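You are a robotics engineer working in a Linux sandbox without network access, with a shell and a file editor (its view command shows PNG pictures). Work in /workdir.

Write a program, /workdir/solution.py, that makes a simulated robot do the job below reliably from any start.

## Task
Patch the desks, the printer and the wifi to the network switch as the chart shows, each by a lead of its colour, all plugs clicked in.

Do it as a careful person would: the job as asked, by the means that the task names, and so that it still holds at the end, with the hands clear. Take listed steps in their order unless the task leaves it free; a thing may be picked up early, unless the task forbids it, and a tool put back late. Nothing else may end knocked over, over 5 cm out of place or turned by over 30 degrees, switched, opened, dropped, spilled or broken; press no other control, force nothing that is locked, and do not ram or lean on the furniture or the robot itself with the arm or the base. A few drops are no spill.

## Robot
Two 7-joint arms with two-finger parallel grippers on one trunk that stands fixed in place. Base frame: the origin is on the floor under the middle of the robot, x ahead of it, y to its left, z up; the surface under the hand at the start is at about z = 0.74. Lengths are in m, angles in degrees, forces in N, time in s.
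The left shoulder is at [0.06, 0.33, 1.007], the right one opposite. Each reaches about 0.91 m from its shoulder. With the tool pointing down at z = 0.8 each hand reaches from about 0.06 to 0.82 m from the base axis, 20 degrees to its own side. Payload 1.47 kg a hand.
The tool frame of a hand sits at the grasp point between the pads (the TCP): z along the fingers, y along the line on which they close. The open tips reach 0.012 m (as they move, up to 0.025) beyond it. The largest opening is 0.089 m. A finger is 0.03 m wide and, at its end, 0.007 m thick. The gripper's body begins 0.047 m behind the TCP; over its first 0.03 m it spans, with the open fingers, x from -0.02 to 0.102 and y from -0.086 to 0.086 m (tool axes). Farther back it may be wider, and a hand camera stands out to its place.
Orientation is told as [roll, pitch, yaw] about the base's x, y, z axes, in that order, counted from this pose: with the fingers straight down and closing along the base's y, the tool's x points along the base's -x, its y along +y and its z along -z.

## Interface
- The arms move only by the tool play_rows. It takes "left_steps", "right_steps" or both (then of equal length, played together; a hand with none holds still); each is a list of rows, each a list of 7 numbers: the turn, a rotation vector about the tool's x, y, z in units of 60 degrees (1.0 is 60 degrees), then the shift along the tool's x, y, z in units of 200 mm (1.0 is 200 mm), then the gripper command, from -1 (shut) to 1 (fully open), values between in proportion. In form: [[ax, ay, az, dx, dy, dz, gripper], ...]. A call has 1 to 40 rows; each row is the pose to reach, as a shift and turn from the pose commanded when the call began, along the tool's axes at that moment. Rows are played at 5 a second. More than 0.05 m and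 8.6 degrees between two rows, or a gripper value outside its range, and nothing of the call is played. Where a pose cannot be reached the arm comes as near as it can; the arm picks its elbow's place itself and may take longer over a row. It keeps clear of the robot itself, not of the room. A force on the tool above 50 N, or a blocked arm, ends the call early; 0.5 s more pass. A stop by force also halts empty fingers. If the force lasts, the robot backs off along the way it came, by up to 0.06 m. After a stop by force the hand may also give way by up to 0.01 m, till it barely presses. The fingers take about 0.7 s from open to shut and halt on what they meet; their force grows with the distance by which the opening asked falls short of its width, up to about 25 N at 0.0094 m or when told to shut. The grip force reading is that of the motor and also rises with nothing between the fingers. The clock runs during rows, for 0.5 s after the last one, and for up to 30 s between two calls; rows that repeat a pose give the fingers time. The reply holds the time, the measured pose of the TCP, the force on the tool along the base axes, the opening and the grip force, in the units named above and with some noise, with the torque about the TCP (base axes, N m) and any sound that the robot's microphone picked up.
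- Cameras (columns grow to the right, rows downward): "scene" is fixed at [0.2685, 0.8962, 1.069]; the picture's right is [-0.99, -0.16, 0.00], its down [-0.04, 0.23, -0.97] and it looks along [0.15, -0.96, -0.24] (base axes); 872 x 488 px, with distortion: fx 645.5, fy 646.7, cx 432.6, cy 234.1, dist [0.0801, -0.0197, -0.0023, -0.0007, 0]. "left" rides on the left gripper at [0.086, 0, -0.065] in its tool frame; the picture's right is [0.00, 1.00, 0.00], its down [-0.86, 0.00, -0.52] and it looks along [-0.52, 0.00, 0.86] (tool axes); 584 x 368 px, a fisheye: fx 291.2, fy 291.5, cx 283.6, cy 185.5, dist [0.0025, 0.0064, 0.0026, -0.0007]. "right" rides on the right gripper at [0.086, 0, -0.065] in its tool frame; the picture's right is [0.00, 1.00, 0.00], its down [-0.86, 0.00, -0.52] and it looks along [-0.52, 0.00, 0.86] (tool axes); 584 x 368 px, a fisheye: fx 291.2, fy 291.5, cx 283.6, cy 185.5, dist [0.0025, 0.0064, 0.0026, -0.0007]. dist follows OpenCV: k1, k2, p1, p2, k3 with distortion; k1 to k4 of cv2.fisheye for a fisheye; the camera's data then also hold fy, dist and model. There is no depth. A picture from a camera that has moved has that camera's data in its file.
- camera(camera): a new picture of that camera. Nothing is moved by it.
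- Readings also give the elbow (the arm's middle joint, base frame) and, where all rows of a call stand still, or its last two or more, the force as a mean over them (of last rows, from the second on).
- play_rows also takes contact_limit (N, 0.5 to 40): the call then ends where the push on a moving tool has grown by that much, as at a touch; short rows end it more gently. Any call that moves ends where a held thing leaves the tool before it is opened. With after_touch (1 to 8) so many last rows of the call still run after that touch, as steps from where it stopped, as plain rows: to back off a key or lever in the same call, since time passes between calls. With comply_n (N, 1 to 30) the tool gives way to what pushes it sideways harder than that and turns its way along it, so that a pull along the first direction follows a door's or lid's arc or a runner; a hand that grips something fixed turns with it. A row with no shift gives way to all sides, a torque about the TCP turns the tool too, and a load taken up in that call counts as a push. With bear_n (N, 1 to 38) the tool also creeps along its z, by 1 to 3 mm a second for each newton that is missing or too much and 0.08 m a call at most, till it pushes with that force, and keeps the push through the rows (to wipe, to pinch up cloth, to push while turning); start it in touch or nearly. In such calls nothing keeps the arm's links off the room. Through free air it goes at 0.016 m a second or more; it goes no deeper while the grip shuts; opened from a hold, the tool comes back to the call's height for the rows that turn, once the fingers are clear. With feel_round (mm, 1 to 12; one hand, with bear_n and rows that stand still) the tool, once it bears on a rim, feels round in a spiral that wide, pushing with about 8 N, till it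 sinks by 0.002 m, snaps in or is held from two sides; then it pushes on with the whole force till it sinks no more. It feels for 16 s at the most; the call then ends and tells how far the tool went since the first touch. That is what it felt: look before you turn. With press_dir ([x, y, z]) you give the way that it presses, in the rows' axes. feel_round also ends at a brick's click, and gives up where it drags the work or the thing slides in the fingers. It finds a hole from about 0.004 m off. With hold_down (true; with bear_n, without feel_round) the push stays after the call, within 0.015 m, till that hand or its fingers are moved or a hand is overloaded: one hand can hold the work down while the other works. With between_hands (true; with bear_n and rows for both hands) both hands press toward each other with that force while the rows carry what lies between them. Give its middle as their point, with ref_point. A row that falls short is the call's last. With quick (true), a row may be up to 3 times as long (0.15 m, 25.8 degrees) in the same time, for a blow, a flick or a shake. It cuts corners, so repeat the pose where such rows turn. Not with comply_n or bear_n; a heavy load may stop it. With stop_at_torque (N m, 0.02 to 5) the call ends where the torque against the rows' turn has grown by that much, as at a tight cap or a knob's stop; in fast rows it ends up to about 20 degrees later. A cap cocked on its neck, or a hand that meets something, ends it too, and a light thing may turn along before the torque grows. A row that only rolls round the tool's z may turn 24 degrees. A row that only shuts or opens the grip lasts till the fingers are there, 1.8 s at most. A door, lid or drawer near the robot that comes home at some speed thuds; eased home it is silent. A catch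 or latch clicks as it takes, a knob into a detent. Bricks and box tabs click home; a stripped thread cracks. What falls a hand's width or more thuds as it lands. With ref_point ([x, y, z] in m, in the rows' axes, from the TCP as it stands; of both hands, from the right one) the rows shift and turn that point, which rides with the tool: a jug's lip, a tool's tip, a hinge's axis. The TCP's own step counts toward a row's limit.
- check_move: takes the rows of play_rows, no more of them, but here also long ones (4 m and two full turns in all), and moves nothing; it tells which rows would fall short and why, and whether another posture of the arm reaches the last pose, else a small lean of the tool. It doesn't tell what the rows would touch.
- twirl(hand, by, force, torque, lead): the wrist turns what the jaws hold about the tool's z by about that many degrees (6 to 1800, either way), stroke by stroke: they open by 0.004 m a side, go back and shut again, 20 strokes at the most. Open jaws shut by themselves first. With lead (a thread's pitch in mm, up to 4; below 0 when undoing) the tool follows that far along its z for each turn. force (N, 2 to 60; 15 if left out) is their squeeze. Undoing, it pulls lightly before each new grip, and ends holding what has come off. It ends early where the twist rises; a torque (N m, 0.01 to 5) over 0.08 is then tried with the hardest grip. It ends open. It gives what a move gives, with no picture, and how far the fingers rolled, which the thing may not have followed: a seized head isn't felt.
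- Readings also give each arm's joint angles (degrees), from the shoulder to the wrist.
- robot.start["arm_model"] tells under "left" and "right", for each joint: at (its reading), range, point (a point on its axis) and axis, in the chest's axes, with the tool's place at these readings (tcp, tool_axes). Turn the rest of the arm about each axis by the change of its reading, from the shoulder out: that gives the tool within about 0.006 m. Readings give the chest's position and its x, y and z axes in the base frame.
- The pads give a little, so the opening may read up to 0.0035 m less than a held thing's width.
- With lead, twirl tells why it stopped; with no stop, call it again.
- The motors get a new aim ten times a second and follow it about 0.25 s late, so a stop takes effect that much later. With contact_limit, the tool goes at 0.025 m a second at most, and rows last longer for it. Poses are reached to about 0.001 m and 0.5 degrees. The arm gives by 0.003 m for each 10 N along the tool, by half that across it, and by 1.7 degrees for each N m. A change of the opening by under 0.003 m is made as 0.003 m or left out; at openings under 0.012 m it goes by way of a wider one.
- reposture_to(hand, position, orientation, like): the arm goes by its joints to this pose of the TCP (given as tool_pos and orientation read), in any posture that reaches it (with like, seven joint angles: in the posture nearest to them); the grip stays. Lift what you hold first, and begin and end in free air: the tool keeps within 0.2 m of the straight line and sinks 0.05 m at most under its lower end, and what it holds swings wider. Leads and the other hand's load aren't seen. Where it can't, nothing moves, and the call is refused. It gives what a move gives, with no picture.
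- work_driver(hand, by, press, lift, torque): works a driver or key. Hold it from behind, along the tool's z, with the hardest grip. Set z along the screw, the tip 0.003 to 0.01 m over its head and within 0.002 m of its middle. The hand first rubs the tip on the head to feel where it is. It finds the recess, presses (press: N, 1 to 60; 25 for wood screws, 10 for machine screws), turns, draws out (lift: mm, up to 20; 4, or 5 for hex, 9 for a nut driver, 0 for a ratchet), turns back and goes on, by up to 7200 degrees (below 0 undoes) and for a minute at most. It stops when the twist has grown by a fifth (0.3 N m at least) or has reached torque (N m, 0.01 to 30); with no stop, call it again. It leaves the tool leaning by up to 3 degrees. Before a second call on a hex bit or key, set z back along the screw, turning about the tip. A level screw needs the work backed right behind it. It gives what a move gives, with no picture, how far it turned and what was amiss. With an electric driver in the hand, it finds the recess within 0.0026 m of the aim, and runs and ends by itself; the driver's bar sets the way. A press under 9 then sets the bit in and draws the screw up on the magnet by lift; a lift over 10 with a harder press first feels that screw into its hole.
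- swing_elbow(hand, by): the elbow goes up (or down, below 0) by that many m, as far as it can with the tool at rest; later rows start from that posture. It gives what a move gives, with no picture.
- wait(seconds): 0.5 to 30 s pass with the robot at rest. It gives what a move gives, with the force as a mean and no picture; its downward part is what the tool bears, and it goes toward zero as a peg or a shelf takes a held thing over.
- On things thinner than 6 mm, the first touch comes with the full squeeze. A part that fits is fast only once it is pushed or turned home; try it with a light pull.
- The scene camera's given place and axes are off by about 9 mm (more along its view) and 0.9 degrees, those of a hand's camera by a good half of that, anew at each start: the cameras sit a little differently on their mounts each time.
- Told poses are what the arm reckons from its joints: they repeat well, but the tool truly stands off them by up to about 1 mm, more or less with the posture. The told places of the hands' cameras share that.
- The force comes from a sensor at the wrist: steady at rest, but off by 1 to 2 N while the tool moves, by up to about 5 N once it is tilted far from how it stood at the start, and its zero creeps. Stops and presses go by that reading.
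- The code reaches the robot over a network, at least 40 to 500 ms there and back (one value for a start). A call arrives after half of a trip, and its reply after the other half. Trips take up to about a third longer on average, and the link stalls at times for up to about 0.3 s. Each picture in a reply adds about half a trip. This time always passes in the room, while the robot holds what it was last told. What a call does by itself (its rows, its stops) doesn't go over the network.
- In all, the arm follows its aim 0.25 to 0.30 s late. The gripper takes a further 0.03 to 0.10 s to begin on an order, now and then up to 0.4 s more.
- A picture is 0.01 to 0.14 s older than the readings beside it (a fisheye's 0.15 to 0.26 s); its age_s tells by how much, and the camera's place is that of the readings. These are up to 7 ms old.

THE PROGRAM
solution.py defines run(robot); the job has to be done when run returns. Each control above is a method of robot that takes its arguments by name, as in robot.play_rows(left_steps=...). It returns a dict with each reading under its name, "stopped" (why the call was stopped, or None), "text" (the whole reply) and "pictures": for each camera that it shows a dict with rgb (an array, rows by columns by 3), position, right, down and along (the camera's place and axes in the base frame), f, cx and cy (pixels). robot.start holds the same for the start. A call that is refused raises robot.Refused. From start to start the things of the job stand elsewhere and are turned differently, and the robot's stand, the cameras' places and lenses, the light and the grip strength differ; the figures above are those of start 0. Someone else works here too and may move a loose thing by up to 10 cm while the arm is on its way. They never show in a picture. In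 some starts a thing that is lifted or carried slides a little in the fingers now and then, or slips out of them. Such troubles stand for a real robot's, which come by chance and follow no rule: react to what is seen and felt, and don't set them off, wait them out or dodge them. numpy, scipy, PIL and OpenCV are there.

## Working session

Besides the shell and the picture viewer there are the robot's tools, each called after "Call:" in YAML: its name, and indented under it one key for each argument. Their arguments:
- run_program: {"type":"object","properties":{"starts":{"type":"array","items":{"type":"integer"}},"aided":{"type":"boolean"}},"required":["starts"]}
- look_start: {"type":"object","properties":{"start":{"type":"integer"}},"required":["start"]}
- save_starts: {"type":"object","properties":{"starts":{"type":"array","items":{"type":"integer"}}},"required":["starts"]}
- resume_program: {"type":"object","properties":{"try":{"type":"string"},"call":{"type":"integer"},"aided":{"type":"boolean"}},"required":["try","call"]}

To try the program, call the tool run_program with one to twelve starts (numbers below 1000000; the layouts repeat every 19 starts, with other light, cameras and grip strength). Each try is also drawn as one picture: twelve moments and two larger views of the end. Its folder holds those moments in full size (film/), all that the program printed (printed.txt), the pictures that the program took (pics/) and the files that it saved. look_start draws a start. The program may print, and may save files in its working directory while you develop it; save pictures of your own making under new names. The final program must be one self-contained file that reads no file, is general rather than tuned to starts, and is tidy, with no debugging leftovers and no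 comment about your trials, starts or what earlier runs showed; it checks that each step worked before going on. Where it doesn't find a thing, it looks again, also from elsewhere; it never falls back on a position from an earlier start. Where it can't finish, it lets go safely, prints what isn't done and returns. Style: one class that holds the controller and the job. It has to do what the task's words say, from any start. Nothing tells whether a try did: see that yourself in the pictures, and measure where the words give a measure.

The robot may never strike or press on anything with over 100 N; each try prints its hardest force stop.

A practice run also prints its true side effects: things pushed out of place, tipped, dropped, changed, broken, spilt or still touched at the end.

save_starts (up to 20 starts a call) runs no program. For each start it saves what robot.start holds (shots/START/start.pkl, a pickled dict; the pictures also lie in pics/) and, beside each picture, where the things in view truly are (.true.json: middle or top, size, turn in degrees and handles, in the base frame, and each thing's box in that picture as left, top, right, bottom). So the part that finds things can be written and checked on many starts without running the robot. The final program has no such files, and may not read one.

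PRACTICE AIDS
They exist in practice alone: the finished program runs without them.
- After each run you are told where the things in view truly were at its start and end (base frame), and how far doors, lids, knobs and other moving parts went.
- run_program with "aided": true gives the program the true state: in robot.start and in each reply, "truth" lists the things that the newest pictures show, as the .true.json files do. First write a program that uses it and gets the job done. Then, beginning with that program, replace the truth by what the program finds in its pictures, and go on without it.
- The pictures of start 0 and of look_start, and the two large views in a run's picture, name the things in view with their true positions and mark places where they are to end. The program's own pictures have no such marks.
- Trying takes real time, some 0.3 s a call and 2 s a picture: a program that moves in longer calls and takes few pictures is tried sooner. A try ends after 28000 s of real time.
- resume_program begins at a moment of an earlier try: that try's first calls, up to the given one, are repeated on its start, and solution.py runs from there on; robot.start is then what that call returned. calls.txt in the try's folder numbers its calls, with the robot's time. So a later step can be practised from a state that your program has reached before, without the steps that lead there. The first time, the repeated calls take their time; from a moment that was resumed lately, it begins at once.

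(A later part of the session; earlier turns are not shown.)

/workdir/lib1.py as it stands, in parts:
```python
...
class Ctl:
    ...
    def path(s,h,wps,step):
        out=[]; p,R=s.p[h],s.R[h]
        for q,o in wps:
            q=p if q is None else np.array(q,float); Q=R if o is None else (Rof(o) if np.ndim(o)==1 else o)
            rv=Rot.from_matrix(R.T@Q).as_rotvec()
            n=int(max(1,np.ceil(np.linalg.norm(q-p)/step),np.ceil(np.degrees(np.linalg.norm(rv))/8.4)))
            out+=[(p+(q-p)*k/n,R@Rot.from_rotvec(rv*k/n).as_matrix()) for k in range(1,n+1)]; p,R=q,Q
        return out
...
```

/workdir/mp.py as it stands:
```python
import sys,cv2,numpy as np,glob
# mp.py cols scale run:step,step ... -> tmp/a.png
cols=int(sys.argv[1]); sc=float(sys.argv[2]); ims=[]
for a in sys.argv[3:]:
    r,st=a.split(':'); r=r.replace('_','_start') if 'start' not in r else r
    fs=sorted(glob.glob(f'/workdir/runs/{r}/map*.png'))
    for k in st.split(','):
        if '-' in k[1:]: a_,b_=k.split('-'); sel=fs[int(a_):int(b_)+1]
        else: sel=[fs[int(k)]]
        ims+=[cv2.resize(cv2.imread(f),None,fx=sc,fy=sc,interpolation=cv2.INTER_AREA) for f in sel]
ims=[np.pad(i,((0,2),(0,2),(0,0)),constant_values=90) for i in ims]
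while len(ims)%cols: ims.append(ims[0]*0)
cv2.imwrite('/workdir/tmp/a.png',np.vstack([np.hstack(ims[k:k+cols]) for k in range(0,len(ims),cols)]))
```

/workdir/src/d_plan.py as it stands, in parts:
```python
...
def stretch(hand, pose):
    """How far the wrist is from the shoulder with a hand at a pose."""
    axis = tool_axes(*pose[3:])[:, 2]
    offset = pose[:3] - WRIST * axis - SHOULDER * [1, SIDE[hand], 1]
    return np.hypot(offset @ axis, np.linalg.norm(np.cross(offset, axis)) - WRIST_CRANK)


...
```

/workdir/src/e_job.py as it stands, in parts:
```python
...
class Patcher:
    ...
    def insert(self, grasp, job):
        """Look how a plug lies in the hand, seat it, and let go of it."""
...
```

View /workdir/tmp/a.png

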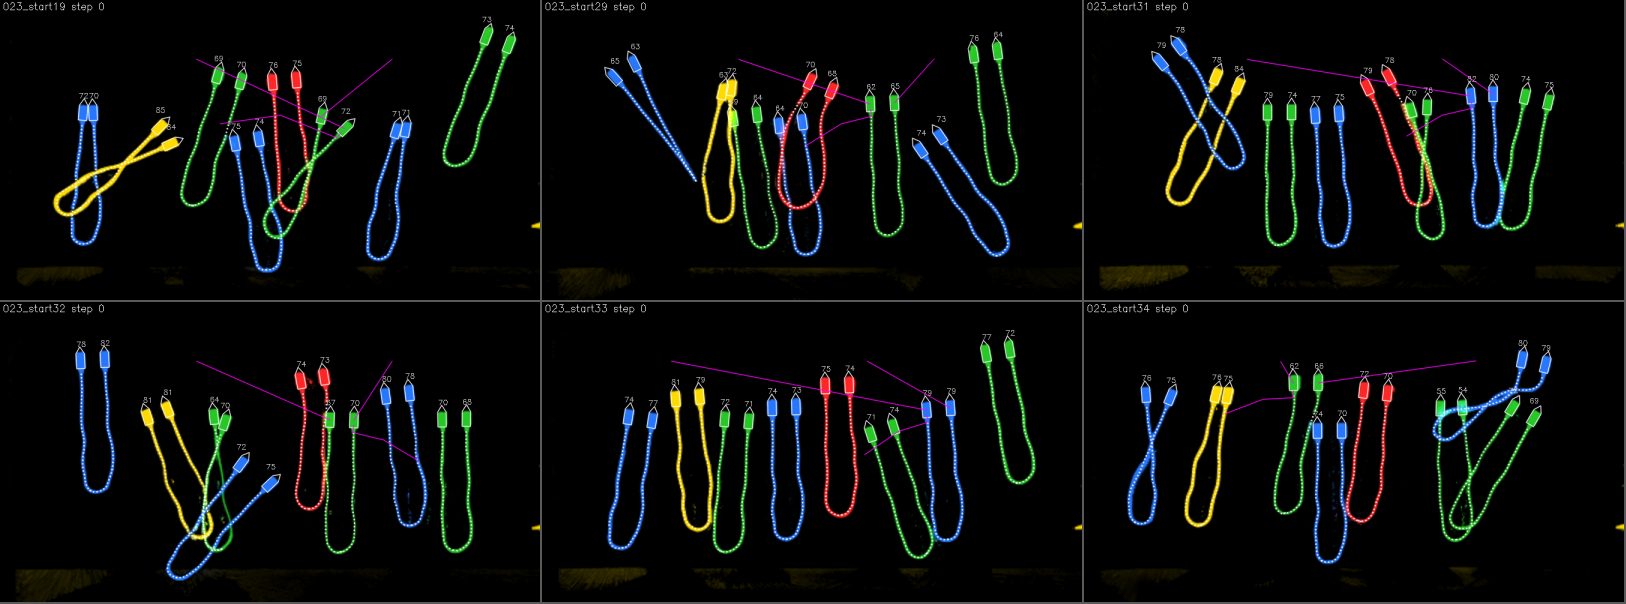

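```bash
cd /workdir && for r in 20 22 24 27 30 36; do python3 sm.py 020_$r | cut -c1-140; done; grep -n "def plan_draw" -A62 old/src_020/e_job.py
```

```text
##### 020_20
0 s0 PATCHG4 L(0.55,0.05,z6,h7) w14.3 fp(0.55,0.01,h2) R(0.55,0.01,z6,h2) w14.3 ok ok
1 s2 PATCHG3 L(0.55,-0.17,z6,h16) w14.9 fp(0.56,-0.20,h12) R(0.56,-0.20,z6,h12) 2, -35, -128, 124, -51, 34, -142] ez=1.23 the right forearm 
2 s2 PATCHG3 R(0.39,-0.06,z6,h-51) w14.3 fp(0.38,0.23,h55) L(0.38,0.23,z13,h55) w13.2 NOpick fp(0.41,0.20,h39) L(0.41,0.20,z15,h39) w14.9 SH
3 s2 PATCHG3 L(0.39,0.22,z12,h48) w14.9 fp(0.41,-0.04,h-44) R(0.41,-0.04,z7,h-44) w14.9 ok ok
4 s4 drawG rk41(0.42,0.24)>(0.30,-0.05,-113)c3.8 w4.1
5 s4 SHORT SHORT PATCHG5 L(0.43,0.10,z8,h58) SHORT NOpick LAY_ASIDE
6 s4 miss:b SHORT SHORT SHORT SHORT SHORT SHORT PATCHG5 R(0.47,0.05,z7,h39) w14.9 fp(0.43,0.09,h58) L(0.43,0.09,z8,h58) w14.9 x3 ok ok
7 s6 SHORT SHORT drawB rk35(0.59,-0.16)>(0.41,-0.09,-66)c1.9 SHORT
8 s6 SHORT SHORT SHORT SHORT SHORT shiftR lk3(0.48,0.02)>(0.43,-0.01,-53)c0.5 w4.3
9 s6 miss:b drawR lk41(0.35,0.12)>(0.30,0.14,114)c1.4 w4.3
10 s6 miss:b PATCHR7 R(0.41,-0.02,z7,h-60) w14.3 fp(0.48,0.05,h-36) L(0.48,0.05,z6,h-36) w14.3 ok ok
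11 s8 miss:b drawB lk41(0.37,0.18)>(0.34,-0.17,215)c2.2 w4.3
12 s8 SHORT SHORT drawB rk41(0.36,-0.16)>(0.33,-0.17,-146)c2.1 SHORT
13 s8 SHORT SHORT SHORT SHORT SHORT PATCHB0 L(0.46,-0.02,z7,h38) w14.3 fp(0.46,-0.05,h38) R(0.46,-0.05,z6,h38) w14.3 ok ok
14 s10 drawY lk37(0.34,0.39)>(0.31,0.04,141)c3.9 w0.0
15 s10 drawY lk43(0.37,0.40)>(0.29,0.07,249)c1.9 w4.3
16 s10 PATCHY6 RF(0.30,0.26,z18,h82) w12.4 SHORT NOpick LAY_ASIDE
17 s10 drawB lk35(0.53,-0.07)>(0.39,0.03,175)c0.9 w4.3
18 s10 PATCHB2 L(0.53,-0.03,z7,h43) w14.3 fp(0.52,-0.11,h13) R(0.52,-0.11,z7,h13) w14.3 ok ok
19 s12 PATCHY6 R(0.34,0.26,z8,h69) w11.9 NOpick LAY_ASIDE
20 s12 miss:y STOP[ in row 4 (right hand): the arm was blocked (upper arm on something ou] m was blocked (upper arm on something outside); t
21 s12 miss:y drawB rk45(0.33,0.05)>(0.37,-0.16,-124)c2.4 w4.3
22 s12 miss:y PATCHB1 RF(0.42,-0.01,z7,h83) w14.9 NOpartner LAY_ASIDE
23 s12 miss:y SHORT drawB rk47(0.39,-0.22)>(0.33,-0.17,-178)c2.1 w4.3
24 s12 SHORT SHORT PATCHB1 L(0.47,-0.12,z6,h32) SHORT NOpick LAY_ASIDE
25 s12 miss:y SHORT SHORT SHORT SHORT SHORT PATCHB1 L(0.49,-0.15,z7,h6) w14.3 fp(0.43,-0.12,h16) R(0.43,-0.12,z10,h16) w14.3 SHORT NOpresent
26 s12     if s.step >= 26: raise KeyError('limit') KeyError: 'limit' END steps=26 seated=12 t=2054.2 real=4413 cpu=158
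##### 020_22
0 s0 PATCHG4 L(0.56,-0.06,z6,h-20) w14.4 fp(0.54,-0.09,h-23) R(0.54,-0.09,z8,h-23) w14.4 ok ok
1 s2 drawB rk43(0.39,-0.15)>(0.32,-0.12,-174)c1.2 w4.4
2 s2 PATCHB0 R(0.51,-0.12,z6,h-6) w14.4 fp(0.46,-0.16,h-15) L(0.46,-0.16,z6,h-15) w14.4 ok ok
3 s4 drawR rk45(0.47,-0.06)>(0.36,-0.21,-133)c2.1 w4.4 THUD
4 s4 PATCHR7 L(0.46,-0.07,z6,h57) w14.4 fp(0.53,-0.14,h36) RF(0.53,-0.14,z7,h36) w14.9 ok ok
5 s6 drawB rk43(0.41,0.06)>(0.35,-0.18,-150)c2.4 w4.4
6 s6 drawB rk43(0.35,-0.18)>(0.34,-0.02,-212)c1.3 w4.4
7 s6 PATCHB2 R(0.47,-0.15,z6,h-35) w14.9 fp(0.49,-0.12,h-27) L(0.49,-0.12,z7,h-27) w14.4 ok ok
8 s8 shiftY lk3(0.45,0.25)>(0.47,0.23,37)c0.4 w4.4
9 s8 drawG lk45(0.40,0.21)>(0.31,0.03,230)c2.8 w4.4
10 s8 miss:g drawG rk55(0.36,0.08)>(0.35,-0.01,-118)c3.4 w4.4
11 s8 drawG rk49(0.33,-0.05)>(0.35,-0.28,-116)c3.6 w4.4
12 s8 drawG rk23(0.38,-0.29)>(0.30,0.07,-231)c3.8 w4.4
13 s8 drawY lk45(0.33,0.11)>(0.35,0.23,123)c3.3 w4.0
14 s8 shiftG rk3(0.43,0.12)>(0.44,0.12,-62)c1.7 w4.8
15 s8 drawG rk15(0.43,0.17)>(0.34,-0.17,-110)c4.2 w4.4
16 s8 drawG rk49(0.50,-0.33)>(0.38,-0.30,-111)c1.7 w4.4 THUD
17 s8 miss:g drawG rk47(0.35,-0.28)>(0.30,-0.28,-154)c1.3 w4.4
18 s8 miss:g drawB lk29(0.33,0.26)>(0.33,0.07,28)c1.6 w4.4
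19 s8 miss:g PATCHB1 R(0.48,0.19,z6,h36) w14.4 fp(0.45,0.21,h42) L(0.45,0.21,z6,h42) w14.9 ok ok
20 s10 miss:g NOadvance
21 s10 miss:g drawG rk53(0.33,-0.27)>(0.31,-0.09,-220)c1.7 w4.4
22 s10 miss:g drawG rk23(0.33,-0.08)>(0.34,-0.01,-89)c1.3 w4.4
23 s10 miss:g drawG rk27(0.34,0.01)>(0.33,0.07,-91)c1.3 w1.2
24 s10 miss:g drawG rk29(0.33,0.03)>(0.33,0.09,-84)c1.5 w4.4
25 s10 miss:g drawG rk31(0.33,0.10)>(0.33,0.21,-66)c2.5 w4.4
26 s10     if s.step >= 26: raise KeyError('limit') KeyError: 'limit' END steps=26 seated=10 t=2039.1 real=6249 cpu=164
##### 020_24
0 s0 PATCHB0 L(0.57,-0.08,z7,h2) w14.3 fp(0.57,-0.12,h-4) R(0.57,-0.12,z6,h-4) w14.9 ok ok
1 s2 drawG rk45(0.40,0.02)>(0.34,-0.05,-163)c0.9 w4.3
2 s2 PATCHG4 L(0.52,-0.00,z6,h18) w14.3 fp(0.52,-0.04,h12) R(0.52,-0.04,z6,h12) w14.3 ok ok
3 s4 drawR lk41(0.38,0.05)>(0.34,-0.19,203)c1.5 w4.3
4 s4 PATCHR7 L(0.50,-0.09,z7,h36) w14.3 fp(0.46,-0.06,h48) RF(0.46,-0.06,z8,h48) w14.3 ok ok
5 s6 drawG lk45(0.38,0.26)>(0.31,0.10,225)c2.9 w4.3
6 s6 shiftG lk9(0.38,0.17)>(0.37,0.19,39)c1.8 w4.3
7 s6 PATCHG3 R(0.43,0.24,z7,h35) w14.3 fp(0.43,0.18,h18) L(0.43,0.18,z10,h18) w14.3 ok ok
8 s8 drawY lk43(0.36,0.33)>(0.32,0.08,222)c1.7 w4.3
9 s8 PATCHY6 R(0.46,0.21,z8,h42) w14.3 fp(0.43,0.24,h50) L(0.43,0.24,z7,h50) w14.3 ok ok
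10 s10 drawB lk41(0.32,0.05)>(0.31,-0.20,233)c2.4 w4.3
11 s10 shiftB lk3(0.40,-0.08)>(0.45,-0.14,28)c0.6 w4.1
12 s10 PATCHB2 L(0.44,-0.07,z8,h50) w11.9 NOpick LAY_ASIDE
13 s10 PATCHB2 L(0.49,-0.12,z6,h33) w14.3 fp(0.42,-0.09,h30) R(0.42,-0.09,z8,h30) w15.1 snag NOpresent LAY_ASIDE
14 s10 PATCHB2 L(0.42,0.14,z7,h39) w14.3 fp(0.40,-0.07,h-41) R(0.40,-0.07,z7,h-41) w14.3 ok ok
15 s12 drawG rk45(0.44,-0.18)>(0.36,-0.06,-206)c1.0 w4.1
16 s12 PATCHG5 L(0.53,-0.14,z6,h-24) w14.3 fp(0.51,-0.17,h-29) R(0.51,-0.17,z6,h-29) w14.3 ok ok
17 s14 drawB lk47(0.37,0.50)>(0.34,0.10,234)c2.5 w1.1
18 s14 drawB lk43(0.35,0.51)>(0.31,0.08,245)c2.7 w4.3
19 s14 shiftB lk5(0.39,0.19)>(0.42,0.17,64)c0.7 w4.3
20 s14 PATCHB1 R(0.44,0.22,z7,h64) w14.3 fp(0.38,0.25,h73) L(0.38,0.25,z6,h73) w14.3 ok ok
21 s16 END steps=21 seated=16 t=2023.8 real=4091 cpu=118
##### 020_27
0 s0 PATCHG4 L(0.43,-0.02,z7,h-26) w14.4 fp(0.41,-0.05,h-26) R(0.41,-0.05,z6,h-26) w14.9 ok ok
1 s2 drawR lk31(0.31,0.07)>(0.21,0.06,-18)c1.6 w4.0
2 s2 PATCHR7 L(0.41,-0.01,z6,h-16) w14.4 fp(0.38,-0.05,h-34) R(0.38,-0.05,z6,h-34) w14.4 ok ok
3 s4 PATCHG3 L(0.41,-0.16,z7,h-6) w14.4 fp(0.41,-0.19,h-14) R(0.41,-0.19,z7,h-14) w14.4 ok ok
4 s6 drawY rk51(0.33,0.24)>(0.27,0.11,-135)c4.5 w4.3
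5 s6 PATCHY6 R(0.38,0.21,z6,h39) w14.4 fp(0.35,0.23,h43) L(0.35,0.23,z7,h43) w14.4 ok ok
6 s8 miss:g drawB rk23(0.41,-0.27)>(0.28,-0.21,-11)c1.0 w4.3
7 s8 miss:g shiftB rk3(0.40,-0.24)>(0.40,-0.27,-4)c0.3 w4.3
8 s8 miss:g PATCHB0 L(0.44,-0.21,z6,h-1) w14.4 fp(0.43,-0.27,h-14) R(0.43,-0.27,z6,h-14) w14.4 ok ok
9 s10 miss:g drawB lk49(0.26,0.17)>(0.32,0.37,106)c4.2 w4.3
10 s10 miss:g drawB lk19(0.36,0.37)>(0.22,0.08,55)c5.2 w4.3
11 s10 miss:g shiftB rk13(0.22,0.14)>(0.20,0.15,55)c3.0 w4.0
12 s10 miss:g shiftB rk13(0.21,0.16)>(0.24,0.15,39)c5.7 w4.3
13 s10 miss:g drawB rk15(0.21,0.08)>(0.30,-0.04,32)c5.4 w4.3
14 s10 drawB lk17(0.24,0.08)>(0.25,-0.15,6)c4.2 w4.3
15 s10 drawB lk21(0.24,-0.18)>(0.23,0.04,-26)c3.4 w4.0
16 s10 drawB rk19(0.23,-0.01)>(0.20,0.09,-42)c3.6 w4.3
17 s10 shiftB lk5(0.27,0.04)>(0.25,0.02,-50)c2.1 w4.3
18 s10 PATCHB2 R(0.31,0.02,z6,h-16) w14.4 SLIP LAY_ASIDE
19 s10 PATCHB2 R(0.31,0.03,z6,h-19) w14.4 NOpartner SHORT LAY_ASIDE
20 s10 miss:b drawB rk37(0.23,-0.05)>(0.36,-0.07,18)c1.1 w4.3
21 s10 miss:b drawB rk43(0.33,-0.09)>(0.28,-0.23,-172)c2.0 w4.3
22 s10 miss:b miss:g PATCHB2 L(0.37,-0.04,z7,h56) w14.4 fp(0.43,-0.13,h30) R(0.43,-0.13,z6,h30) w14.4 ok ok
23 s12 miss:b miss:g drawB lk33(0.26,-0.08)>(0.24,0.01,146)c1.9 w4.0
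24 s12 miss:b miss:g drawG lk57(0.37,0.10)>(0.21,0.12,159)c4.0 w4.3 snag
25 s12 miss:b miss:g drawB rk15(0.25,-0.00)>(0.26,-0.19,-140)c3.1 w4.0
26 s12     if s.step >= 26: raise KeyError('limit') KeyError: 'limit' END steps=26 seated=12 t=2119.6 real=5316 cpu=145
##### 020_30
0 s0 PATCHG4 R(0.43,0.16,z6,h-15) w14.8 fp(0.44,0.20,h-12) L(0.44,0.20,z6,h-12) w14.4 ok ok
1 s2 PATCHB2 R(0.39,0.08,z7,h-26) w14.4 fp(0.41,0.11,h-20) L(0.41,0.11,z6,h-20) w14.4 ok ok
2 s4 drawG lk45(0.25,-0.06)>(0.23,0.04,147)c1.7 w4.3
3 s4 PATCHG5 L(0.38,-0.06,z7,h-28) w14.4 fp(0.36,-0.09,h-36) R(0.36,-0.09,z8,h-36) w14.4 ok ok
4 s6 PATCHY6 LF(0.38,0.27,z8,h-35) w0.0 NOpick LAY_ASIDE
5 s6 PATCHY6 LF(0.38,0.27,z9,h-35) w0.0 NOpick LAY_ASIDE
6 s6 drawR lk27(0.33,-0.01)>(0.25,-0.08,53)c2.7 w4.3
7 s6 PATCHR7 R(0.34,0.08,z6,h49) w14.4 fp(0.31,0.09,h55) L(0.31,0.09,z6,h55) w14.4 ok ok
8 s8 drawB lk43(0.41,0.49)>(0.24,0.06,235)c2.0 w4.3
9 s8 shiftB lk3(0.35,0.16)>(0.37,0.13,50)c0.4 w4.3
10 s8 PATCHB0 R(0.40,0.16,z6,h50) w14.4 fp(0.35,0.20,h58) L(0.35,0.20,z6,h58) w14.8 x8 ok ok
11 s10 drawB rk29(0.35,-0.26)>(0.17,0.13,-95)c3.6 w4.3
12 s10 PATCHB1 LF(0.30,-0.00,z6,h-63) w14.4 fp(0.23,-0.05,h-78) R(0.23,-0.05,z12,h-78) w14.8 ok ok
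13 s12 PATCHG3 L(0.41,-0.18,z6,h-42) w14.4 fp(0.38,-0.20,h-50) R(0.38,-0.20,z6,h-50) w14.4 ok ok
14 s14 NOadvance
15 s14 NOadvance
16 s14 NOadvance
17 s14 NOadvance
18 s14 NOadvance
19 s14 NOadvance
20 s14 END steps=20 seated=14 t=1573.8 real=3247 cpu=114
##### 020_36
0 s0 SHORT SHORT PATCHB2 L(0.58,-0.09,z6,h1) w14.3 fp(0.58,-0.13,h-3) R(0.58,-0.13,z6,h-3) w14.3 ok ok
1 s2 SHORT drawG lk45(0.44,0.21)>(0.41,0.36,126)c3.0 w4.6
2 s2 SHORT PATCHG4 LF(0.51,0.21,z6,h-42) w14.3 fp(0.49,0.19,h-48) R(0.49,0.19,z6,h-48) w14.7 ok ok
3 s4 SHORT drawY lk25(0.52,0.31)>(0.41,0.06,75)c3.3 w4.6
4 s4 SHORT shiftY lk3(0.41,0.21)>(0.36,0.21,67)c0.9 w4.6
5 s4 miss:b SHORT SHORT SHORT SHORT drawB lk57(0.62,0.23)>(0.40,0.28,131)c6.6 SHORT
6 s4 SHORT SHORT SHORT SHORT SHORT PATCHY6 R(0.45,0.21,z7,h40) w14.3 fp(0.38,0.24,h56) L(0.38,0.24,z6,h56) w14.3 ok ok
7 s6 miss:g SHORT SHORT drawB lk47(0.38,0.12)>(0.38,0.32,114)c2.3 w4.6
8 s6 miss:g SHORT shiftB rk3(0.46,0.22)>(0.42,0.21,-63)c0.5 w4.6
9 s6 miss:g SHORT SHORT PATCHB0 LF(0.50,0.20,z6,h-59) w14.3 fp(0.44,0.18,h-76) R(0.44,0.18,z6,h-76) w14.7 ok ok
10 s8 miss:g SHORT drawG lk31(0.52,0.19)>(0.42,-0.24,219)c3.5 w4.6
11 s8 miss:g SHORT PATCHG5 L(0.43,-0.03,z7,h75) w14.3 fp(0.57,-0.10,h36) RF(0.57,-0.10,z6,h36) w14.3 ok ok
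12 s10 miss:g SHORT SHORT drawG rk39(0.48,-0.05)>(0.41,-0.26,-148)c3.2 w4.6
13 s10 miss:r SHORT PATCHG3 L(0.52,-0.10,z6,h44) w14.3 fp(0.56,-0.14,h32) RF(0.56,-0.14,z7,h32) w14.3 ok ok
14 s12 SHORT drawR lk29(0.46,0.01)>(0.39,-0.23,44)c3.4 w4.6
15 s12 SHORT SHORT PATCHR7 L(0.48,-0.06,z7,h49) w14.3 fp(0.48,-0.09,h43) RF(0.48,-0.09,z8,h43) w14.3 ok x2 ok
16 s14 SHORT drawB lk53(0.40,0.44)>(0.42,0.09,256)c2.9 w4.6
17 s14 SHORT shiftB lk3(0.43,0.18)>(0.39,0.20,74)c0.4 w4.6
18 s14 SHORT SHORT PATCHB1 RF(0.47,0.21,z6,h66) w14.3 fp(0.40,0.23,h78) L(0.40,0.23,z6,h78) w14.3 ok ok
19 s16 SHORT END steps=19 seated=16 t=1692.8 real=3890 cpu=121
385:    def plan_draw(self, bench, lead):
386-        """How to draw a lead by its bend to a stage: round its plugs, straight on with them trailing, and round again."""
387-        rest = without(bench, lead.plugs.values())
388-        room, floor = room_plan(rest), room_plan(rest, 0.012)
389-        start = np.mean([plug.pose[:2] for plug in lead.plugs.values()], axis=0)
390-        chord = heading_of(start - lead.bend)
391-        curl = lead.sure * wrap(heading_of(sum(direction(plug.pose[5]) for plug in lead.plugs.values())) - chord)
392-        stages, costs = self.stages
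393-        chords, beside = stages[:, 2] - curl, 0.02 * direction(stages[:, 2] + 90).T
394-        bends = stages[:, :2] - np.linalg.norm(start - lead.bend) * direction(chords).T[:, :2]
395-        ways = stages[:, :2] - start
396-        lengths, trailing = np.linalg.norm(ways, axis=1), heading_of(-ways.T)
397-        paths, laid = (np.linspace(stages[:, :2], end, 12, endpoint=False) for end in (start, bends))
398-        turns = wrap(trailing - chord)
399-        costs = (costs + 3 * (cramp(bench, room, stages + beside) + cramp(bench, room, stages - beside))
400-                 + lengths * (2 + 12 * np.mean(plan_at(bench, floor, paths) < 0.022, axis=0))
401-                 + 3 * np.mean(plan_at(bench, room, laid) < 0.025, axis=0)
402-                 + (np.abs(turns) + np.abs(wrap(chords - trailing))) / 150 + 30 * np.maximum(0.05 - lengths, 0)
403-                 + 100 * np.maximum(0.045 - plan_at(bench, bench.off_arcs, stages), 0)
404-                 + np.interp(bench.edge - bends[:, 0], [-0.015, 0.015, 0.03], [0, 0.45, 100])
405-                 + 100 * (np.abs(bends[:, 1] - self.middle[1]) > 0.38))
406-        holds = list(self.cord_holds(bench, lead.colour, lead.cord, range(15, len(lead.cord) - 15, 2)))
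407-        for hold in holds:
408-            hold.cost += 0.06 * abs(hold.index - len(lead.cord) / 2)
409-        holds.sort(key=lambda hold: -hold.cost)
410-        holds = {(hold.hand, hold.pose[5] // 60, 2 * hold.index // len(lead.cord)): hold for hold in holds}.values()
411-        for hold, k in sorted(itertools.product(holds, np.argsort(costs)[:60]), key=lambda pair: pair[0].cost + costs[pair[1]]):
412-            lifted = at_height(hold.pose, TABLE_Z + (0.06 if plan_at(bench, bench.off_arcs, hold.pose) > 0.02 else 0.085))
413-            route = [turned(lifted, start, part * turns[k]) for part in (0, 0.33, 0.67, 1)]
414-            drawn = route[-1] + [*ways[k], 0, 0, 0, 0]
415-            route += [turned(drawn, stages[k], part * wrap(chords[k] - trailing[k])) for part in (0, 0.33, 0.67, 1)]
416-            if self.can_follow(bench, hold.hand, route):
417-                return SimpleNamespace(hold=hold, route=route, cost=hold.cost + costs[k])
418-        return None
419-
420-    def plan_move(self, bench, lead):
421-        """A lead that cannot be picked up has its plugs parted if they touch; else it is drawn into the clear."""
422-        places = np.array([plug.pose[:2] for plug in lead.plugs.values()])
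423-        touching = np.linalg.norm(places[0] - places[1]) < 0.028 and plan_at(bench, bench.off_arcs, places).min() > 0.01
424-        return (lead.sure and touching and self.plan_shift(bench, lead)) or self.plan_draw(bench, lead)
425-
426-    def job_for(self, lead):
427-        """A lead's own job, or else the widest open one of its colour, whose cord will cover least."""
428-        jobs = [job for job in self.jobs if job.colour == lead.colour and not job.seated]
429-        return lead.job or max(jobs, key=lambda job: np.ptp(self.arc(job)[:, 1]), default=None)
430-
431-    def rank(self, bench, leads):
432-        """Order the leads: first the one in hand, then those that patched cords will cover, the top ones first."""
433-        off_zone = distances(bench, zone_plan(bench, [self.arc(job) for job in self.jobs]))
434-        for lead in leads:
435-            lead.pickup = self.plan_pickup(bench, lead)
436-            places = np.array([plug.pose[:2] for plug in lead.plugs.values()])
437-            exposed = plan_at(bench, off_zone, places).min() < 0.02
438-            trapped = plan_at(bench, off_zone, lead.cord).max() < 0.04
439-            in_hand = self.in_hand is not None and np.linalg.norm(lead.cord - self.in_hand, axis=1).min() < 0.025
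440-            lead.cost = ((lead.pickup.cost if lead.pickup else 1) - 10 * bool(lead.job) - 4 * in_hand - 3 * trapped
441-                         - exposed * (3 + 5 * (np.ptp(self.arc(self.job_for(lead))[:, 1]) - 0.25))
442-                         + 1.5 * sum(max(underneath(bench, lead.cord, other.cord), 0) for other in leads if other is not lead)
443-                         + 0.7 * sum(np.linalg.norm(lead.cord - place, axis=1).min() < 0.012 for place in self.tried))
444-        return sorted(leads, key=lambda lead: lead.cost)
445-
446-    # ------------------------------------------------------------ handling
447-
```

```bash
cd /workdir && cat st.sh; ./st.sh 023_19 2 "DRAG" 12 | cut -c1-260; echo; ./st.sh 023_29 15 "DRAG" 12 | cut -c1-260; echo; J=1 ./st.sh 023_31 6 "< take" 8 | cut -c1-330;  J=1 ./st.sh 023_34 8 "< take" 8 | cut -c1-330; J=1 ./st.sh 023_34 12 "< take" 8 | cut -c1-330; python3 mp.py 3 0.6 023_19:2,3 023_29:15,16 023_31:2,4
```

```text
#!/bin/bash
# st.sh run step [grep-from] [lines]
awk "/^== step $2 /,/^== step $(($2+1)) /" runs/${1/_/_start}/out.txt | grep -A${4:-400} -m1 -- "${3:-==}" | sed 's/; the commanded.*//; s/stopped in row/STOP/; s/the force on the tool changed by as much as was asked/F/; s/^ *//; s/, /,/g; s/cl=None //' | if [ -z "$J" ]; then sed 's/ J=\[[^]]*\] ez=[0-9.]*//'; else cat; fi | cut -c1-230
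DRAG shift blue {hold={hand=left pose=[0.3193 0.0527 0.7647 0.0 0.0 46.2] opening=0.0140 index=3 cost=1.0637} route=([0.3193 0.0527 0.7897 0.0 0.0 46.2],[0.2952 0.0719 0.7897 0.0 0.0 56.2]) cost=1.6977}
#151 t=266.2 l n=8 p=[0.3182,0.0533,0.8993] o=[-0.2,0.0,45.9] F=[-0.2,0.3,-0.2] w=0.0143
#151 t=266.2 r n=8 p=[0.3605,-0.4182,1.0608] o=[0.1,0.0,-59.9] F=[-0.2,-0.3,0.1] w=0.0137
#152 t=267.6 l n=4 p=[0.319,0.0529,0.8448] o=[0.3,0.1,46.0] F=[-0.3,0.0,0.0] w=0.0143
> take left [0.3193 0.0527 0.7647 0.0 0.0 46.2] 
#153 t=272.6 l n=20 cl=3 p=[0.3197,0.0531,0.7697] o=[0.3,0.1,46.5] F=[-0.8,0.9,1.3] w=0.0143 STOP 20 (left hand): F
#154 t=274.2 l n=1 p=[0.3192,0.0516,0.77] o=[0.3,0.1,46.5] F=[0.0,0.1,0.1] w=0.0143
< take 0.0000
#155 t=275.0 l n=1 p=[0.3192,0.0516,0.77] o=[0.3,0.1,46.5] F=[-0.1,0.4,0.2] w=0.0143
#156 t=279.0 l n=5 cl=4 p=[0.3189,0.0524,0.8552] o=[0.1,0.0,46.4] F=[-0.3,0.0,-0.2] w=0.0143
< advance True
== step 3 call 156 t=279.0 real=619 cpu=39 seated=2

DRAG shift green {hold={hand=right pose=[0.4547 -0.1876 0.7652 0.0 0.0 -38.4] opening=0.0140 index=3 cost=1.4753} route=([0.4547 -0.1876 0.7902 0.0 0.0 -38.4],[0.4003 -0.2245 0.7902 0.0 0.0 -60.4]) cost=1.9059}
#759 t=1402.3 l n=6 p=[0.3599,0.4193,1.0603] o=[-0.1,0.1,60.1] F=[-0.3,0.1,-0.1] w=0.0136
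#759 t=1402.3 r n=6 p=[0.4547,-0.1871,0.9002] o=[0.1,0.3,-38.4] F=[0.6,-1.0,-1.5] w=0.0143
#760 t=1403.7 r n=4 p=[0.4543,-0.1883,0.8451] o=[-0.1,-0.2,-38.5] F=[0.3,-0.7,-1.6] w=0.0143
> take right [0.4547 -0.1876 0.7652 0.0 0.0 -38.4] 
#761 t=1408.6 r n=20 cl=3 p=[0.4549,-0.1872,0.769] o=[-0.2,-0.2,-38.5] F=[0.6,-0.7,-0.8] w=0.0143 STOP 20 (right hand): F
#762 t=1409.4 r n=1 p=[0.4547,-0.1874,0.77] o=[-0.1,-0.2,-38.5] F=[0.7,-0.8,-2.0] w=0.0143
< take 0.0000
#763 t=1410.3 r n=1 p=[0.4548,-0.1873,0.7701] o=[-0.1,-0.2,-38.5] F=[0.7,-0.8,-1.9] w=0.0143
#764 t=1414.3 r n=5 cl=4 p=[0.4549,-0.1874,0.8548] o=[-0.1,-0.3,-38.5] F=[0.8,-0.7,-2.0] w=0.0143
< advance True
== step 16 call 764 t=1414.3 real=2934 cpu=124 seated=10

< take 0.0143
< pick True
#271 t=564.3 r n=3 cl=4 p=[0.3429,-0.1077,0.8193] o=[0.1,-0.1,-46.7] F=[0.6,-0.2,-0.5] w=0.0143 J=[6,-6,32,151,6,35,-99] ez=1.30
#272 t=567.8 r n=4 cl=4 p=[0.2869,-0.1445,0.8202] o=[0.1,-0.2,-57.1] F=[0.5,-0.4,-0.2] w=0.0143 J=[10,-22,32,163,19,37,-97] ez=1.30
#273 t=572.6 r n=4 cl=4 p=[0.2336,-0.1591,0.8203] o=[16.2,0.0,-65.2] F=[0.3,-0.5,-0.2] w=0.0143 J=[78,-56,-48,180,-66,47,-25] ez=1.20 right hand out of reach,approached as far as the arm can: row 4 (row 4: the arm would meet the r
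#274 t=573.9 r n=2 p=[0.2536,-0.1536,0.8195] o=[10.3,0.1,-62.0] F=[0.2,-0.4,-0.3] w=0.0143 J=[85,-48,-55,173,-62,46,-33] ez=1.22
#275 t=575.2 l n=2 p=[0.3604,0.4198,1.0591] o=[0.0,-0.1,59.8] F=[-0.3,0.0,-1.1] w=0.0136 J=[-19,-33,2,131,1,81,-138] ez=1.28
#276 t=577.4 r n=2 cl=4 p=[0.221,-0.1611,0.8204] o=[0.2,-0.4,-66.6] F=[0.4,-0.4,-0.2] w=0.0143 J=[90,-50,-54,171,-49,55,-32] ez=1.22
> put_down right 
< take 0.0144
< pick True
#403 t=741.9 l n=3 cl=4 p=[0.3577,0.1837,0.8204] o=[-0.5,0.0,35.2] F=[0.6,1.6,-0.7] w=0.0144 J=[9,-12,18,156,6,34,-124] ez=1.30
#404 t=744.5 l n=3 cl=4 p=[0.3237,0.2216,0.8201] o=[0.1,-0.1,43.2] F=[0.4,1.7,-0.7] w=0.0144 J=[6,-21,18,165,11,36,-122] ez=1.30
#405 t=746.7 l n=3 cl=4 p=[0.2952,0.2414,0.8205] o=[-13.5,-0.1,47.7] F=[0.2,1.2,-0.2] w=0.0144 J=[12,-40,12,181,26,28,-132] ez=1.26 left hand out of reach,approached as far as the arm can: row 3 (row 3: joint 4 at its end (1 is at
#406 t=747.9 l n=3 p=[0.3114,0.2302,0.8197] o=[-5.7,-0.2,45.5] F=[0.4,1.3,-0.4] w=0.0144 J=[7,-29,18,172,20,32,-128] ez=1.29
#407 t=748.9 r n=2 p=[0.3595,-0.42,1.06] o=[-0.1,0.2,-59.9] F=[0.1,0.3,0.0] w=0.0136 J=[-9,-33,-6,131,-3,82,-134] ez=1.28
#408 t=752.2 l n=4 cl=4 p=[0.3576,0.1833,0.8202] o=[0.0,0.0,35.0] F=[0.5,1.5,-0.7] w=0.0144 J=[4,-12,23,156,8,35,-124] ez=1.30
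> put_down left 
< take 0.0144
< pick True
#622 t=1122.8 r n=3 cl=4 p=[0.3534,-0.1278,0.82] o=[-0.1,-0.1,-46.6] F=[0.0,0.5,-0.8] w=0.0144 J=[6,-7,30,151,6,35,-103] ez=1.30
#623 t=1125.3 r n=3 cl=4 p=[0.3117,-0.1524,0.8199] o=[0.4,0.3,-54.1] F=[0.4,0.7,-0.3] w=0.0144 J=[6,-18,31,160,16,36,-103] ez=1.30
#624 t=1129.9 r n=4 cl=4 p=[0.2562,-0.1657,0.8202] o=[17.5,-0.3,-63.6] F=[0.7,0.3,-0.3] w=0.0144 J=[68,-48,-44,180,-64,37,-34] ez=1.23 right hand out of reach,approached as far as the arm can: row 4 (row 4: the arm would meet the 
#625 t=1131.1 r n=3 p=[0.2755,-0.1608,0.8197] o=[12.0,0.0,-60.3] F=[0.4,0.2,-0.3] w=0.0144 J=[76,-41,-51,173,-58,37,-42] ez=1.25
#626 t=1132.1 l n=2 p=[0.3602,0.4197,1.06] o=[0.1,0.1,59.9] F=[0.3,1.8,0.0] w=0.0144 J=[-13,-32,-3,131,-2,81,-135] ez=1.28
#627 t=1135.6 r n=4 cl=4 p=[0.3408,-0.1331,0.8205] o=[-0.2,0.0,-49.0] F=[0.0,0.7,-0.3] w=0.0144 J=[105,-25,-73,152,-37,43,-68] ez=1.28
> put_down right 
```

View /workdir/tmp/a.png

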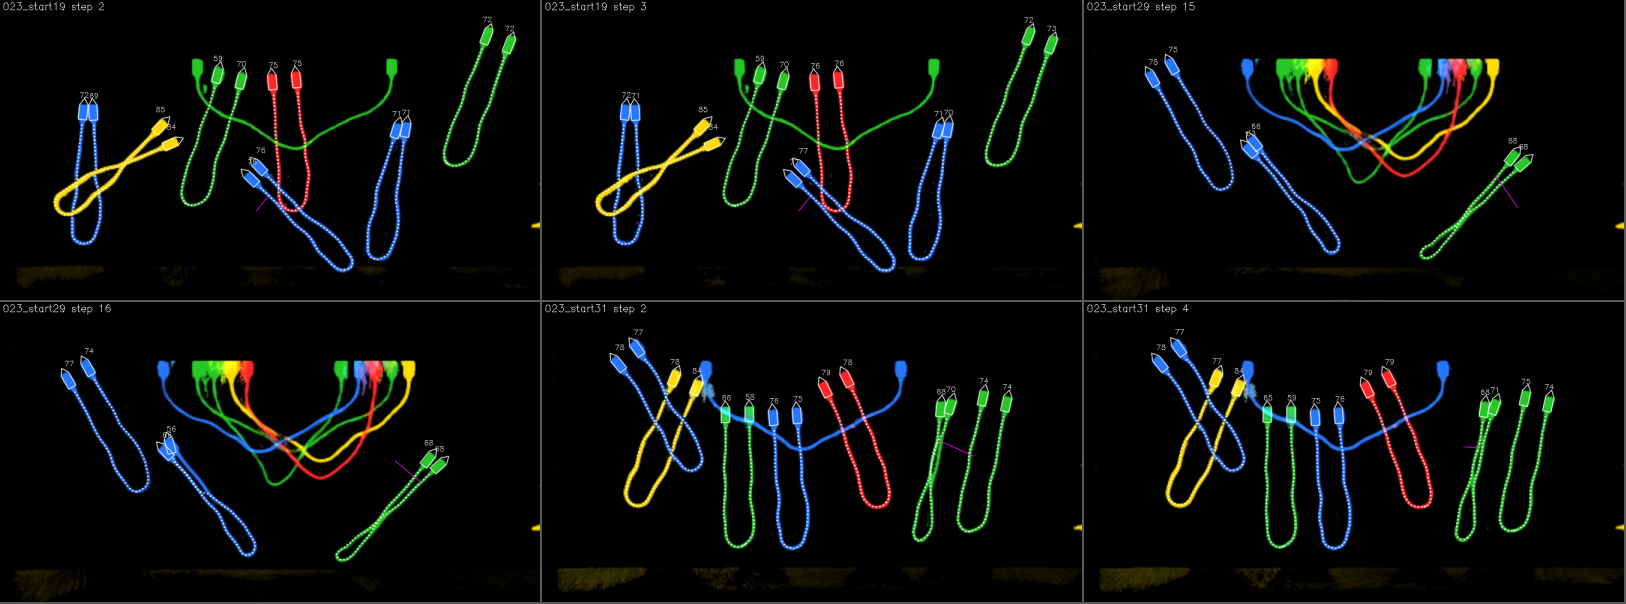

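```bash
cd /workdir && ls old; grep -n -i "def tip_over\|def topple\|def roll" -A22 old/src_020/e_job.py | head -50; grep -c "tip_over" runs/0{1,2}*/out.txt 2>/dev/null | grep -v ":0"; cat rp.py; cat t21.py; cat > tmp/q.py <<'E'
import sys; sys.path.insert(0,'/workdir')
exec(open('/workdir/src/a_head.py').read()); exec(open('/workdir/src/d_plan.py').read())
for h,p in (('right',[0.2336,-0.1591,0.8203,16.2,0,-65.2]),('left',[0.2952,0.2414,0.8205,-13.5,-0.1,47.7]),('left',[0.3114,0.2302,0.8197,-5.7,-0.2,45.5]),('right',[0.2562,-0.1657,0.8202,17.5,-0.3,-63.6]),('right',[0.2869,-0.1445,0.8202,0,0,-57]),('left',[0.3237,0.2216,0.8201,0,0,43]),('right',[0.221,-0.1611,0.8204,0,0,-66])):
    print(h,p,round(stretch(h,np.array(p)),3))
E
python3 tmp/q.py
```

```text
src_011
src_012
src_015
src_019
src_020
src_023
import glob
exec(''.join(open(f).read() for f in sorted(glob.glob('/workdir/src/[a-z]_*.py'))))
import json,glob
def tile(ims,cols,name='/workdir/tmp/a.png'):
    H=max(i.shape[0] for i in ims); W=max(i.shape[1] for i in ims)
    ims=[np.pad(i,((0,H+2-i.shape[0]),(0,W+2-i.shape[1]),(0,0)),constant_values=90) for i in ims]
    while len(ims)%cols: ims.append(ims[0]*0)
    cv2.imwrite(name,np.vstack([np.hstack(ims[k:k+cols]) for k in range(0,len(ims),cols)]))
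def rdir(r): return '/workdir/runs/'+(r if 'start' in r else r.replace('_','_start'))
def pics(r,hand): return sorted(glob.glob(f'{rdir(r)}/pics/*_{hand}.png'))
def rdpic(f):
    d=json.load(open(f[:-3]+'json')); d['rgb']=cv2.imread(f)[:,:,::-1]; return d
def rgb_of(r,e):
    if 'png' in e: return cv2.imdecode(e['png'],1)
    for f in pics(r,e['hand']):
        if np.allclose(json.load(open(f[:-3]+'json'))['position'],e['pic']['position'],atol=6e-5) and abs(json.load(open(f[:-3]+'json'))['age_s']-e['pic']['age_s'])<1e-3: return rdpic(f)['rgb']
def load(r,step):
    D=pickle.load(open(f'{rdir(r)}/step{step:02d}.pkl','rb')); st=D['state']
    p=Dev.__new__(Dev); p.tried=[]; p.in_hand=None; vars(p).update(st); p.opening=dict.fromkeys(HANDS,0.014); p.plugs=[]; p.marks=[]; V=[]
    for e in D['shots']:
        v=make_view({**e['pic'],'rgb':rgb_of(r,e)},p.mounts[e['hand']]); v.hand=e['hand']; v.opening=e['opening']; v.n=e['n']
        V.append(add_layers(v,p.boxes,p.middle,e['tool']))
    return p,V
exec(open('/workdir/rp.py').read())
# t21.py cols run:step ... : plan offline
ims=[]
for a in sys.argv[2:]:
    r,k=a.split(':'); p,V=load(r,int(k)); t=time.time(); print('###',a)
    p.flush=lambda:None
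    B=p.map_from(V[:10]); p.bench=B
    Patcher.patch_lead=lambda *a:None; Patcher.drag=lambda *a:None; p.unplug=lambda j:print('UNPLUG')
    p.advance(B); print('time',round(time.time()-t,1))
    ims.append(cv2.resize(draw(B,p.plugs,p.marks,title=a),None,fx=0.62,fy=0.62,interpolation=cv2.INTER_AREA))
tile(ims,int(sys.argv[1]))
right [0.2336, -0.1591, 0.8203, 16.2, 0, -65.2] 0.111
left [0.2952, 0.2414, 0.8205, -13.5, -0.1, 47.7] 0.13
left [0.3114, 0.2302, 0.8197, -5.7, -0.2, 45.5] 0.18
right [0.2562, -0.1657, 0.8202, 17.5, -0.3, -63.6] 0.115
right [0.2869, -0.1445, 0.8202, 0, 0, -57] 0.225
left [0.3237, 0.2216, 0.8201, 0, 0, 43] 0.218
right [0.221, -0.1611, 0.8204, 0, 0, -66] 0.169
```

```bash
cd /workdir && grep -n -i "on its side\|tip" old/src_019/e_job.py old/src_020/e_job.py | grep -v TIP | head; grep -n "def pick(" -A40 old/src_020/e_job.py | tail -22; cat ed.py; cat build.sh; cat tmp/exp5.py | head -60
```

```text
old/src_019/e_job.py:470:        if self.width(hand) < 0.0134:       # the plug lies on its side: tip it over
old/src_020/e_job.py:498:        if self.width(hand) < 0.0134:       # the plug lies on its side: tip it over
498-        if self.width(hand) < 0.0134:       # the plug lies on its side: tip it over
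499-            lifted = at_height(self.pose[hand], CARRY_Z)
500-            self.carry({hand: [lifted, lifted + [0, 0, 0, -50 * SIDE[hand], 0, 0]]})
501-            self.put_down(hand)
502-        return self.holding(hand)
503-
504-    def find_partner(self, grasp, others):
505-        """Map the second plug of a lead anew, as the first one may have dragged it along, but not up to another lead's."""
506-        colour, place = grasp.plug.colour, grasp.plug.pose[:2]
507-        bench = self.look_round(grasp.hand, grasp.pose)
508-        radius = min([0.11, *(0.6 * np.linalg.norm(other.pose[:2] - place) for other in others if other.colour == colour)])
509-        plugs = [plug for plug in find_plugs(bench, colour, 3, self.seated_poses(colour))
510-                 if np.linalg.norm(plug.pose[:2] - place) < radius]
511-        return bench, min(plugs, key=lambda plug: np.linalg.norm(plug.pose[:2] - place), default=None)
512-
513-    def pick_up(self, bench, plan, job, others):
514-        """Take each loose plug of a lead in its hand; give the grasps, or none after laying it back."""
515-        first, second = plan.grasps[0], plan.grasps[-1]
516-        if not self.pick(bench, first):
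517-            return []
518-        if first is second:
519-            return [first]
def sub(f, a, b):
    s=open(f).read(); assert s.count(a)==1, (f, a, s.count(a)); open(f,'w').write(s.replace(a,b))
def between(f, a, b, new):
    s=open(f).read(); i=s.index(a); j=s.index(b,i); open(f,'w').write(s[:i]+new+s[j:])
A,B,C,D,E,Z=['/workdir/src/'+n+'.py' for n in ('a_head','b_chart','c_leads','d_plan','e_job','z_dev')]
#!/bin/bash
# ./build.sh [final]
cd /workdir
cat src/[a-y]_*.py > tmp/final.py
if [ "$1" = final ]; then cp tmp/final.py solution.py; else cat tmp/final.py src/z_dev.py > solution.py; fi
cat tmp/final.py src/z_dev.py > tmp/dev.py
python3 -m py_compile solution.py && wc -l solution.py

VARIANTS = [(205,50,0,0),(205,100,0,0),(170,50,0,0),(170,100,0,0),(140,50,0,0),(140,100,0,0),(205,50,12,0),(170,50,12,0),(170,0,20,0),(170,70,0,25),(170,70,0,-25),(205,0,0,0),(170,100,0,0),(170,70,12,0)]
class Exp(Dev):
    def tr(s, tag, hand, end, side):
        T = {}
        for cam in ('right',):
            L = s.robot.r.camera(camera=cam); t = L.get('truth') or []
            t = t['things'] if isinstance(t, dict) else t
        P = [x for x in t if x['name'].startswith('blue') and x['centre'][1] > s.ymin]
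        out = []
        for x in P:
            d = (np.array(x['centre']) - [*end[:2], 0.74]) * 1000 * [1, side, 1]
            if 'plug' in x['name']: out.append((-d[1], f"| {d[0]:.0f},{d[1]:.0f} top{(x['foot_top_z'][1]-0.74)*1000:.0f} h{side*((x.get('turn', x.get('yaw', 0))+180)%180-90):.0f}"))
            else: out.append((999, f"| leadtop {(x['top_z']-0.74)*1000:.0f}"))
        print('TR', tag, *[o[1] for o in sorted(out)])
    def patch(s):
        bench = s.survey(0); leads = s.find_leads(bench); hand = 'left'
        lead = max((l for l in leads if l.colour == 0), key=lambda l: l.bend[1])
        s.ymin = s.middle[1] + 0.4
        want = 7 if os.getcwd()[-1] in '578' else 10
        holds = [h for h in s.cord_holds(bench, 0, lead.cord, range(15, len(lead.cord) - 15)) if h.hand == hand]
        hold = min(holds, key=lambda h: h.cost + 0.3 * abs(abs(h.index - len(lead.cord) / 2) - want))
        chord = heading_of(np.mean([p.pose[:2] for p in lead.plugs.values()], axis=0) - lead.bend)
        side = np.sign((hold.pose[:2] - lead.bend) @ direction(chord + 90)[:2])
        end0 = turned(hold.pose, lead.bend, -chord); end0[:2] = s.middle[0] - 0.27, s.middle[1] + 0.62
        if end0[0] < 0.31: end0[0] = 0.31
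        end0[0] = min(end0[0], 0.33)
        print('HOLD k', hold.index - len(lead.cord) / 2, 'side', side, 'yaw', end0[5], 'gap', np.linalg.norm(np.subtract(*[p.pose[:2] for p in lead.plugs.values()])))
        if not (s.approach(hand, hold.pose, 0.014) and 0.002 < s.take(hand, hold.pose) < 0.007): return
        s.travel({'right': np.array([end0[0] + 0.1, 0.17, 1.02, 35, 0, 0])})
        flip = -1 if abs(wrap(end0[5])) > 90 else 1
        for A_, S_, dl, ro in VARIANTS:
            s.go(hand, at_height(s.pose[hand], 1.07), step=0.02, hold=0)
            route = []
            for k, (ahead, z) in enumerate(LAYING):
                route.append(at_height(end0, z) + [ahead * A_ / 205, -side * S_ / 1000 * (k < 2), 0, -side * flip * ro * (k < 4), 0, side * dl * (k > 1)])
            s.go(hand, route[0], step=0.012, hold=4)
            ok = s.carry({hand: route[1:]})
            s.lower(hand, at_height(route[-1], TABLE_Z + TIP_LENGTH + 0.0005)); zz = s.pose[hand][2]
            s.grip(hand, 0.014); s.go(hand, s.pose[hand], hold=2)
            s.tr(f'A{A_} S{S_} d{dl} r{ro} {"" if ok else "SNAG"} z{(zz-0.7645)*1000:.0f}', hand, end0, side)
            s.grip(hand, 0.0)
            if not 0.002 < s.width(hand) < 0.007: print('TR lost', s.width(hand)); break
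        s.let_go(hand, 0.03)
Dev = Exp
```

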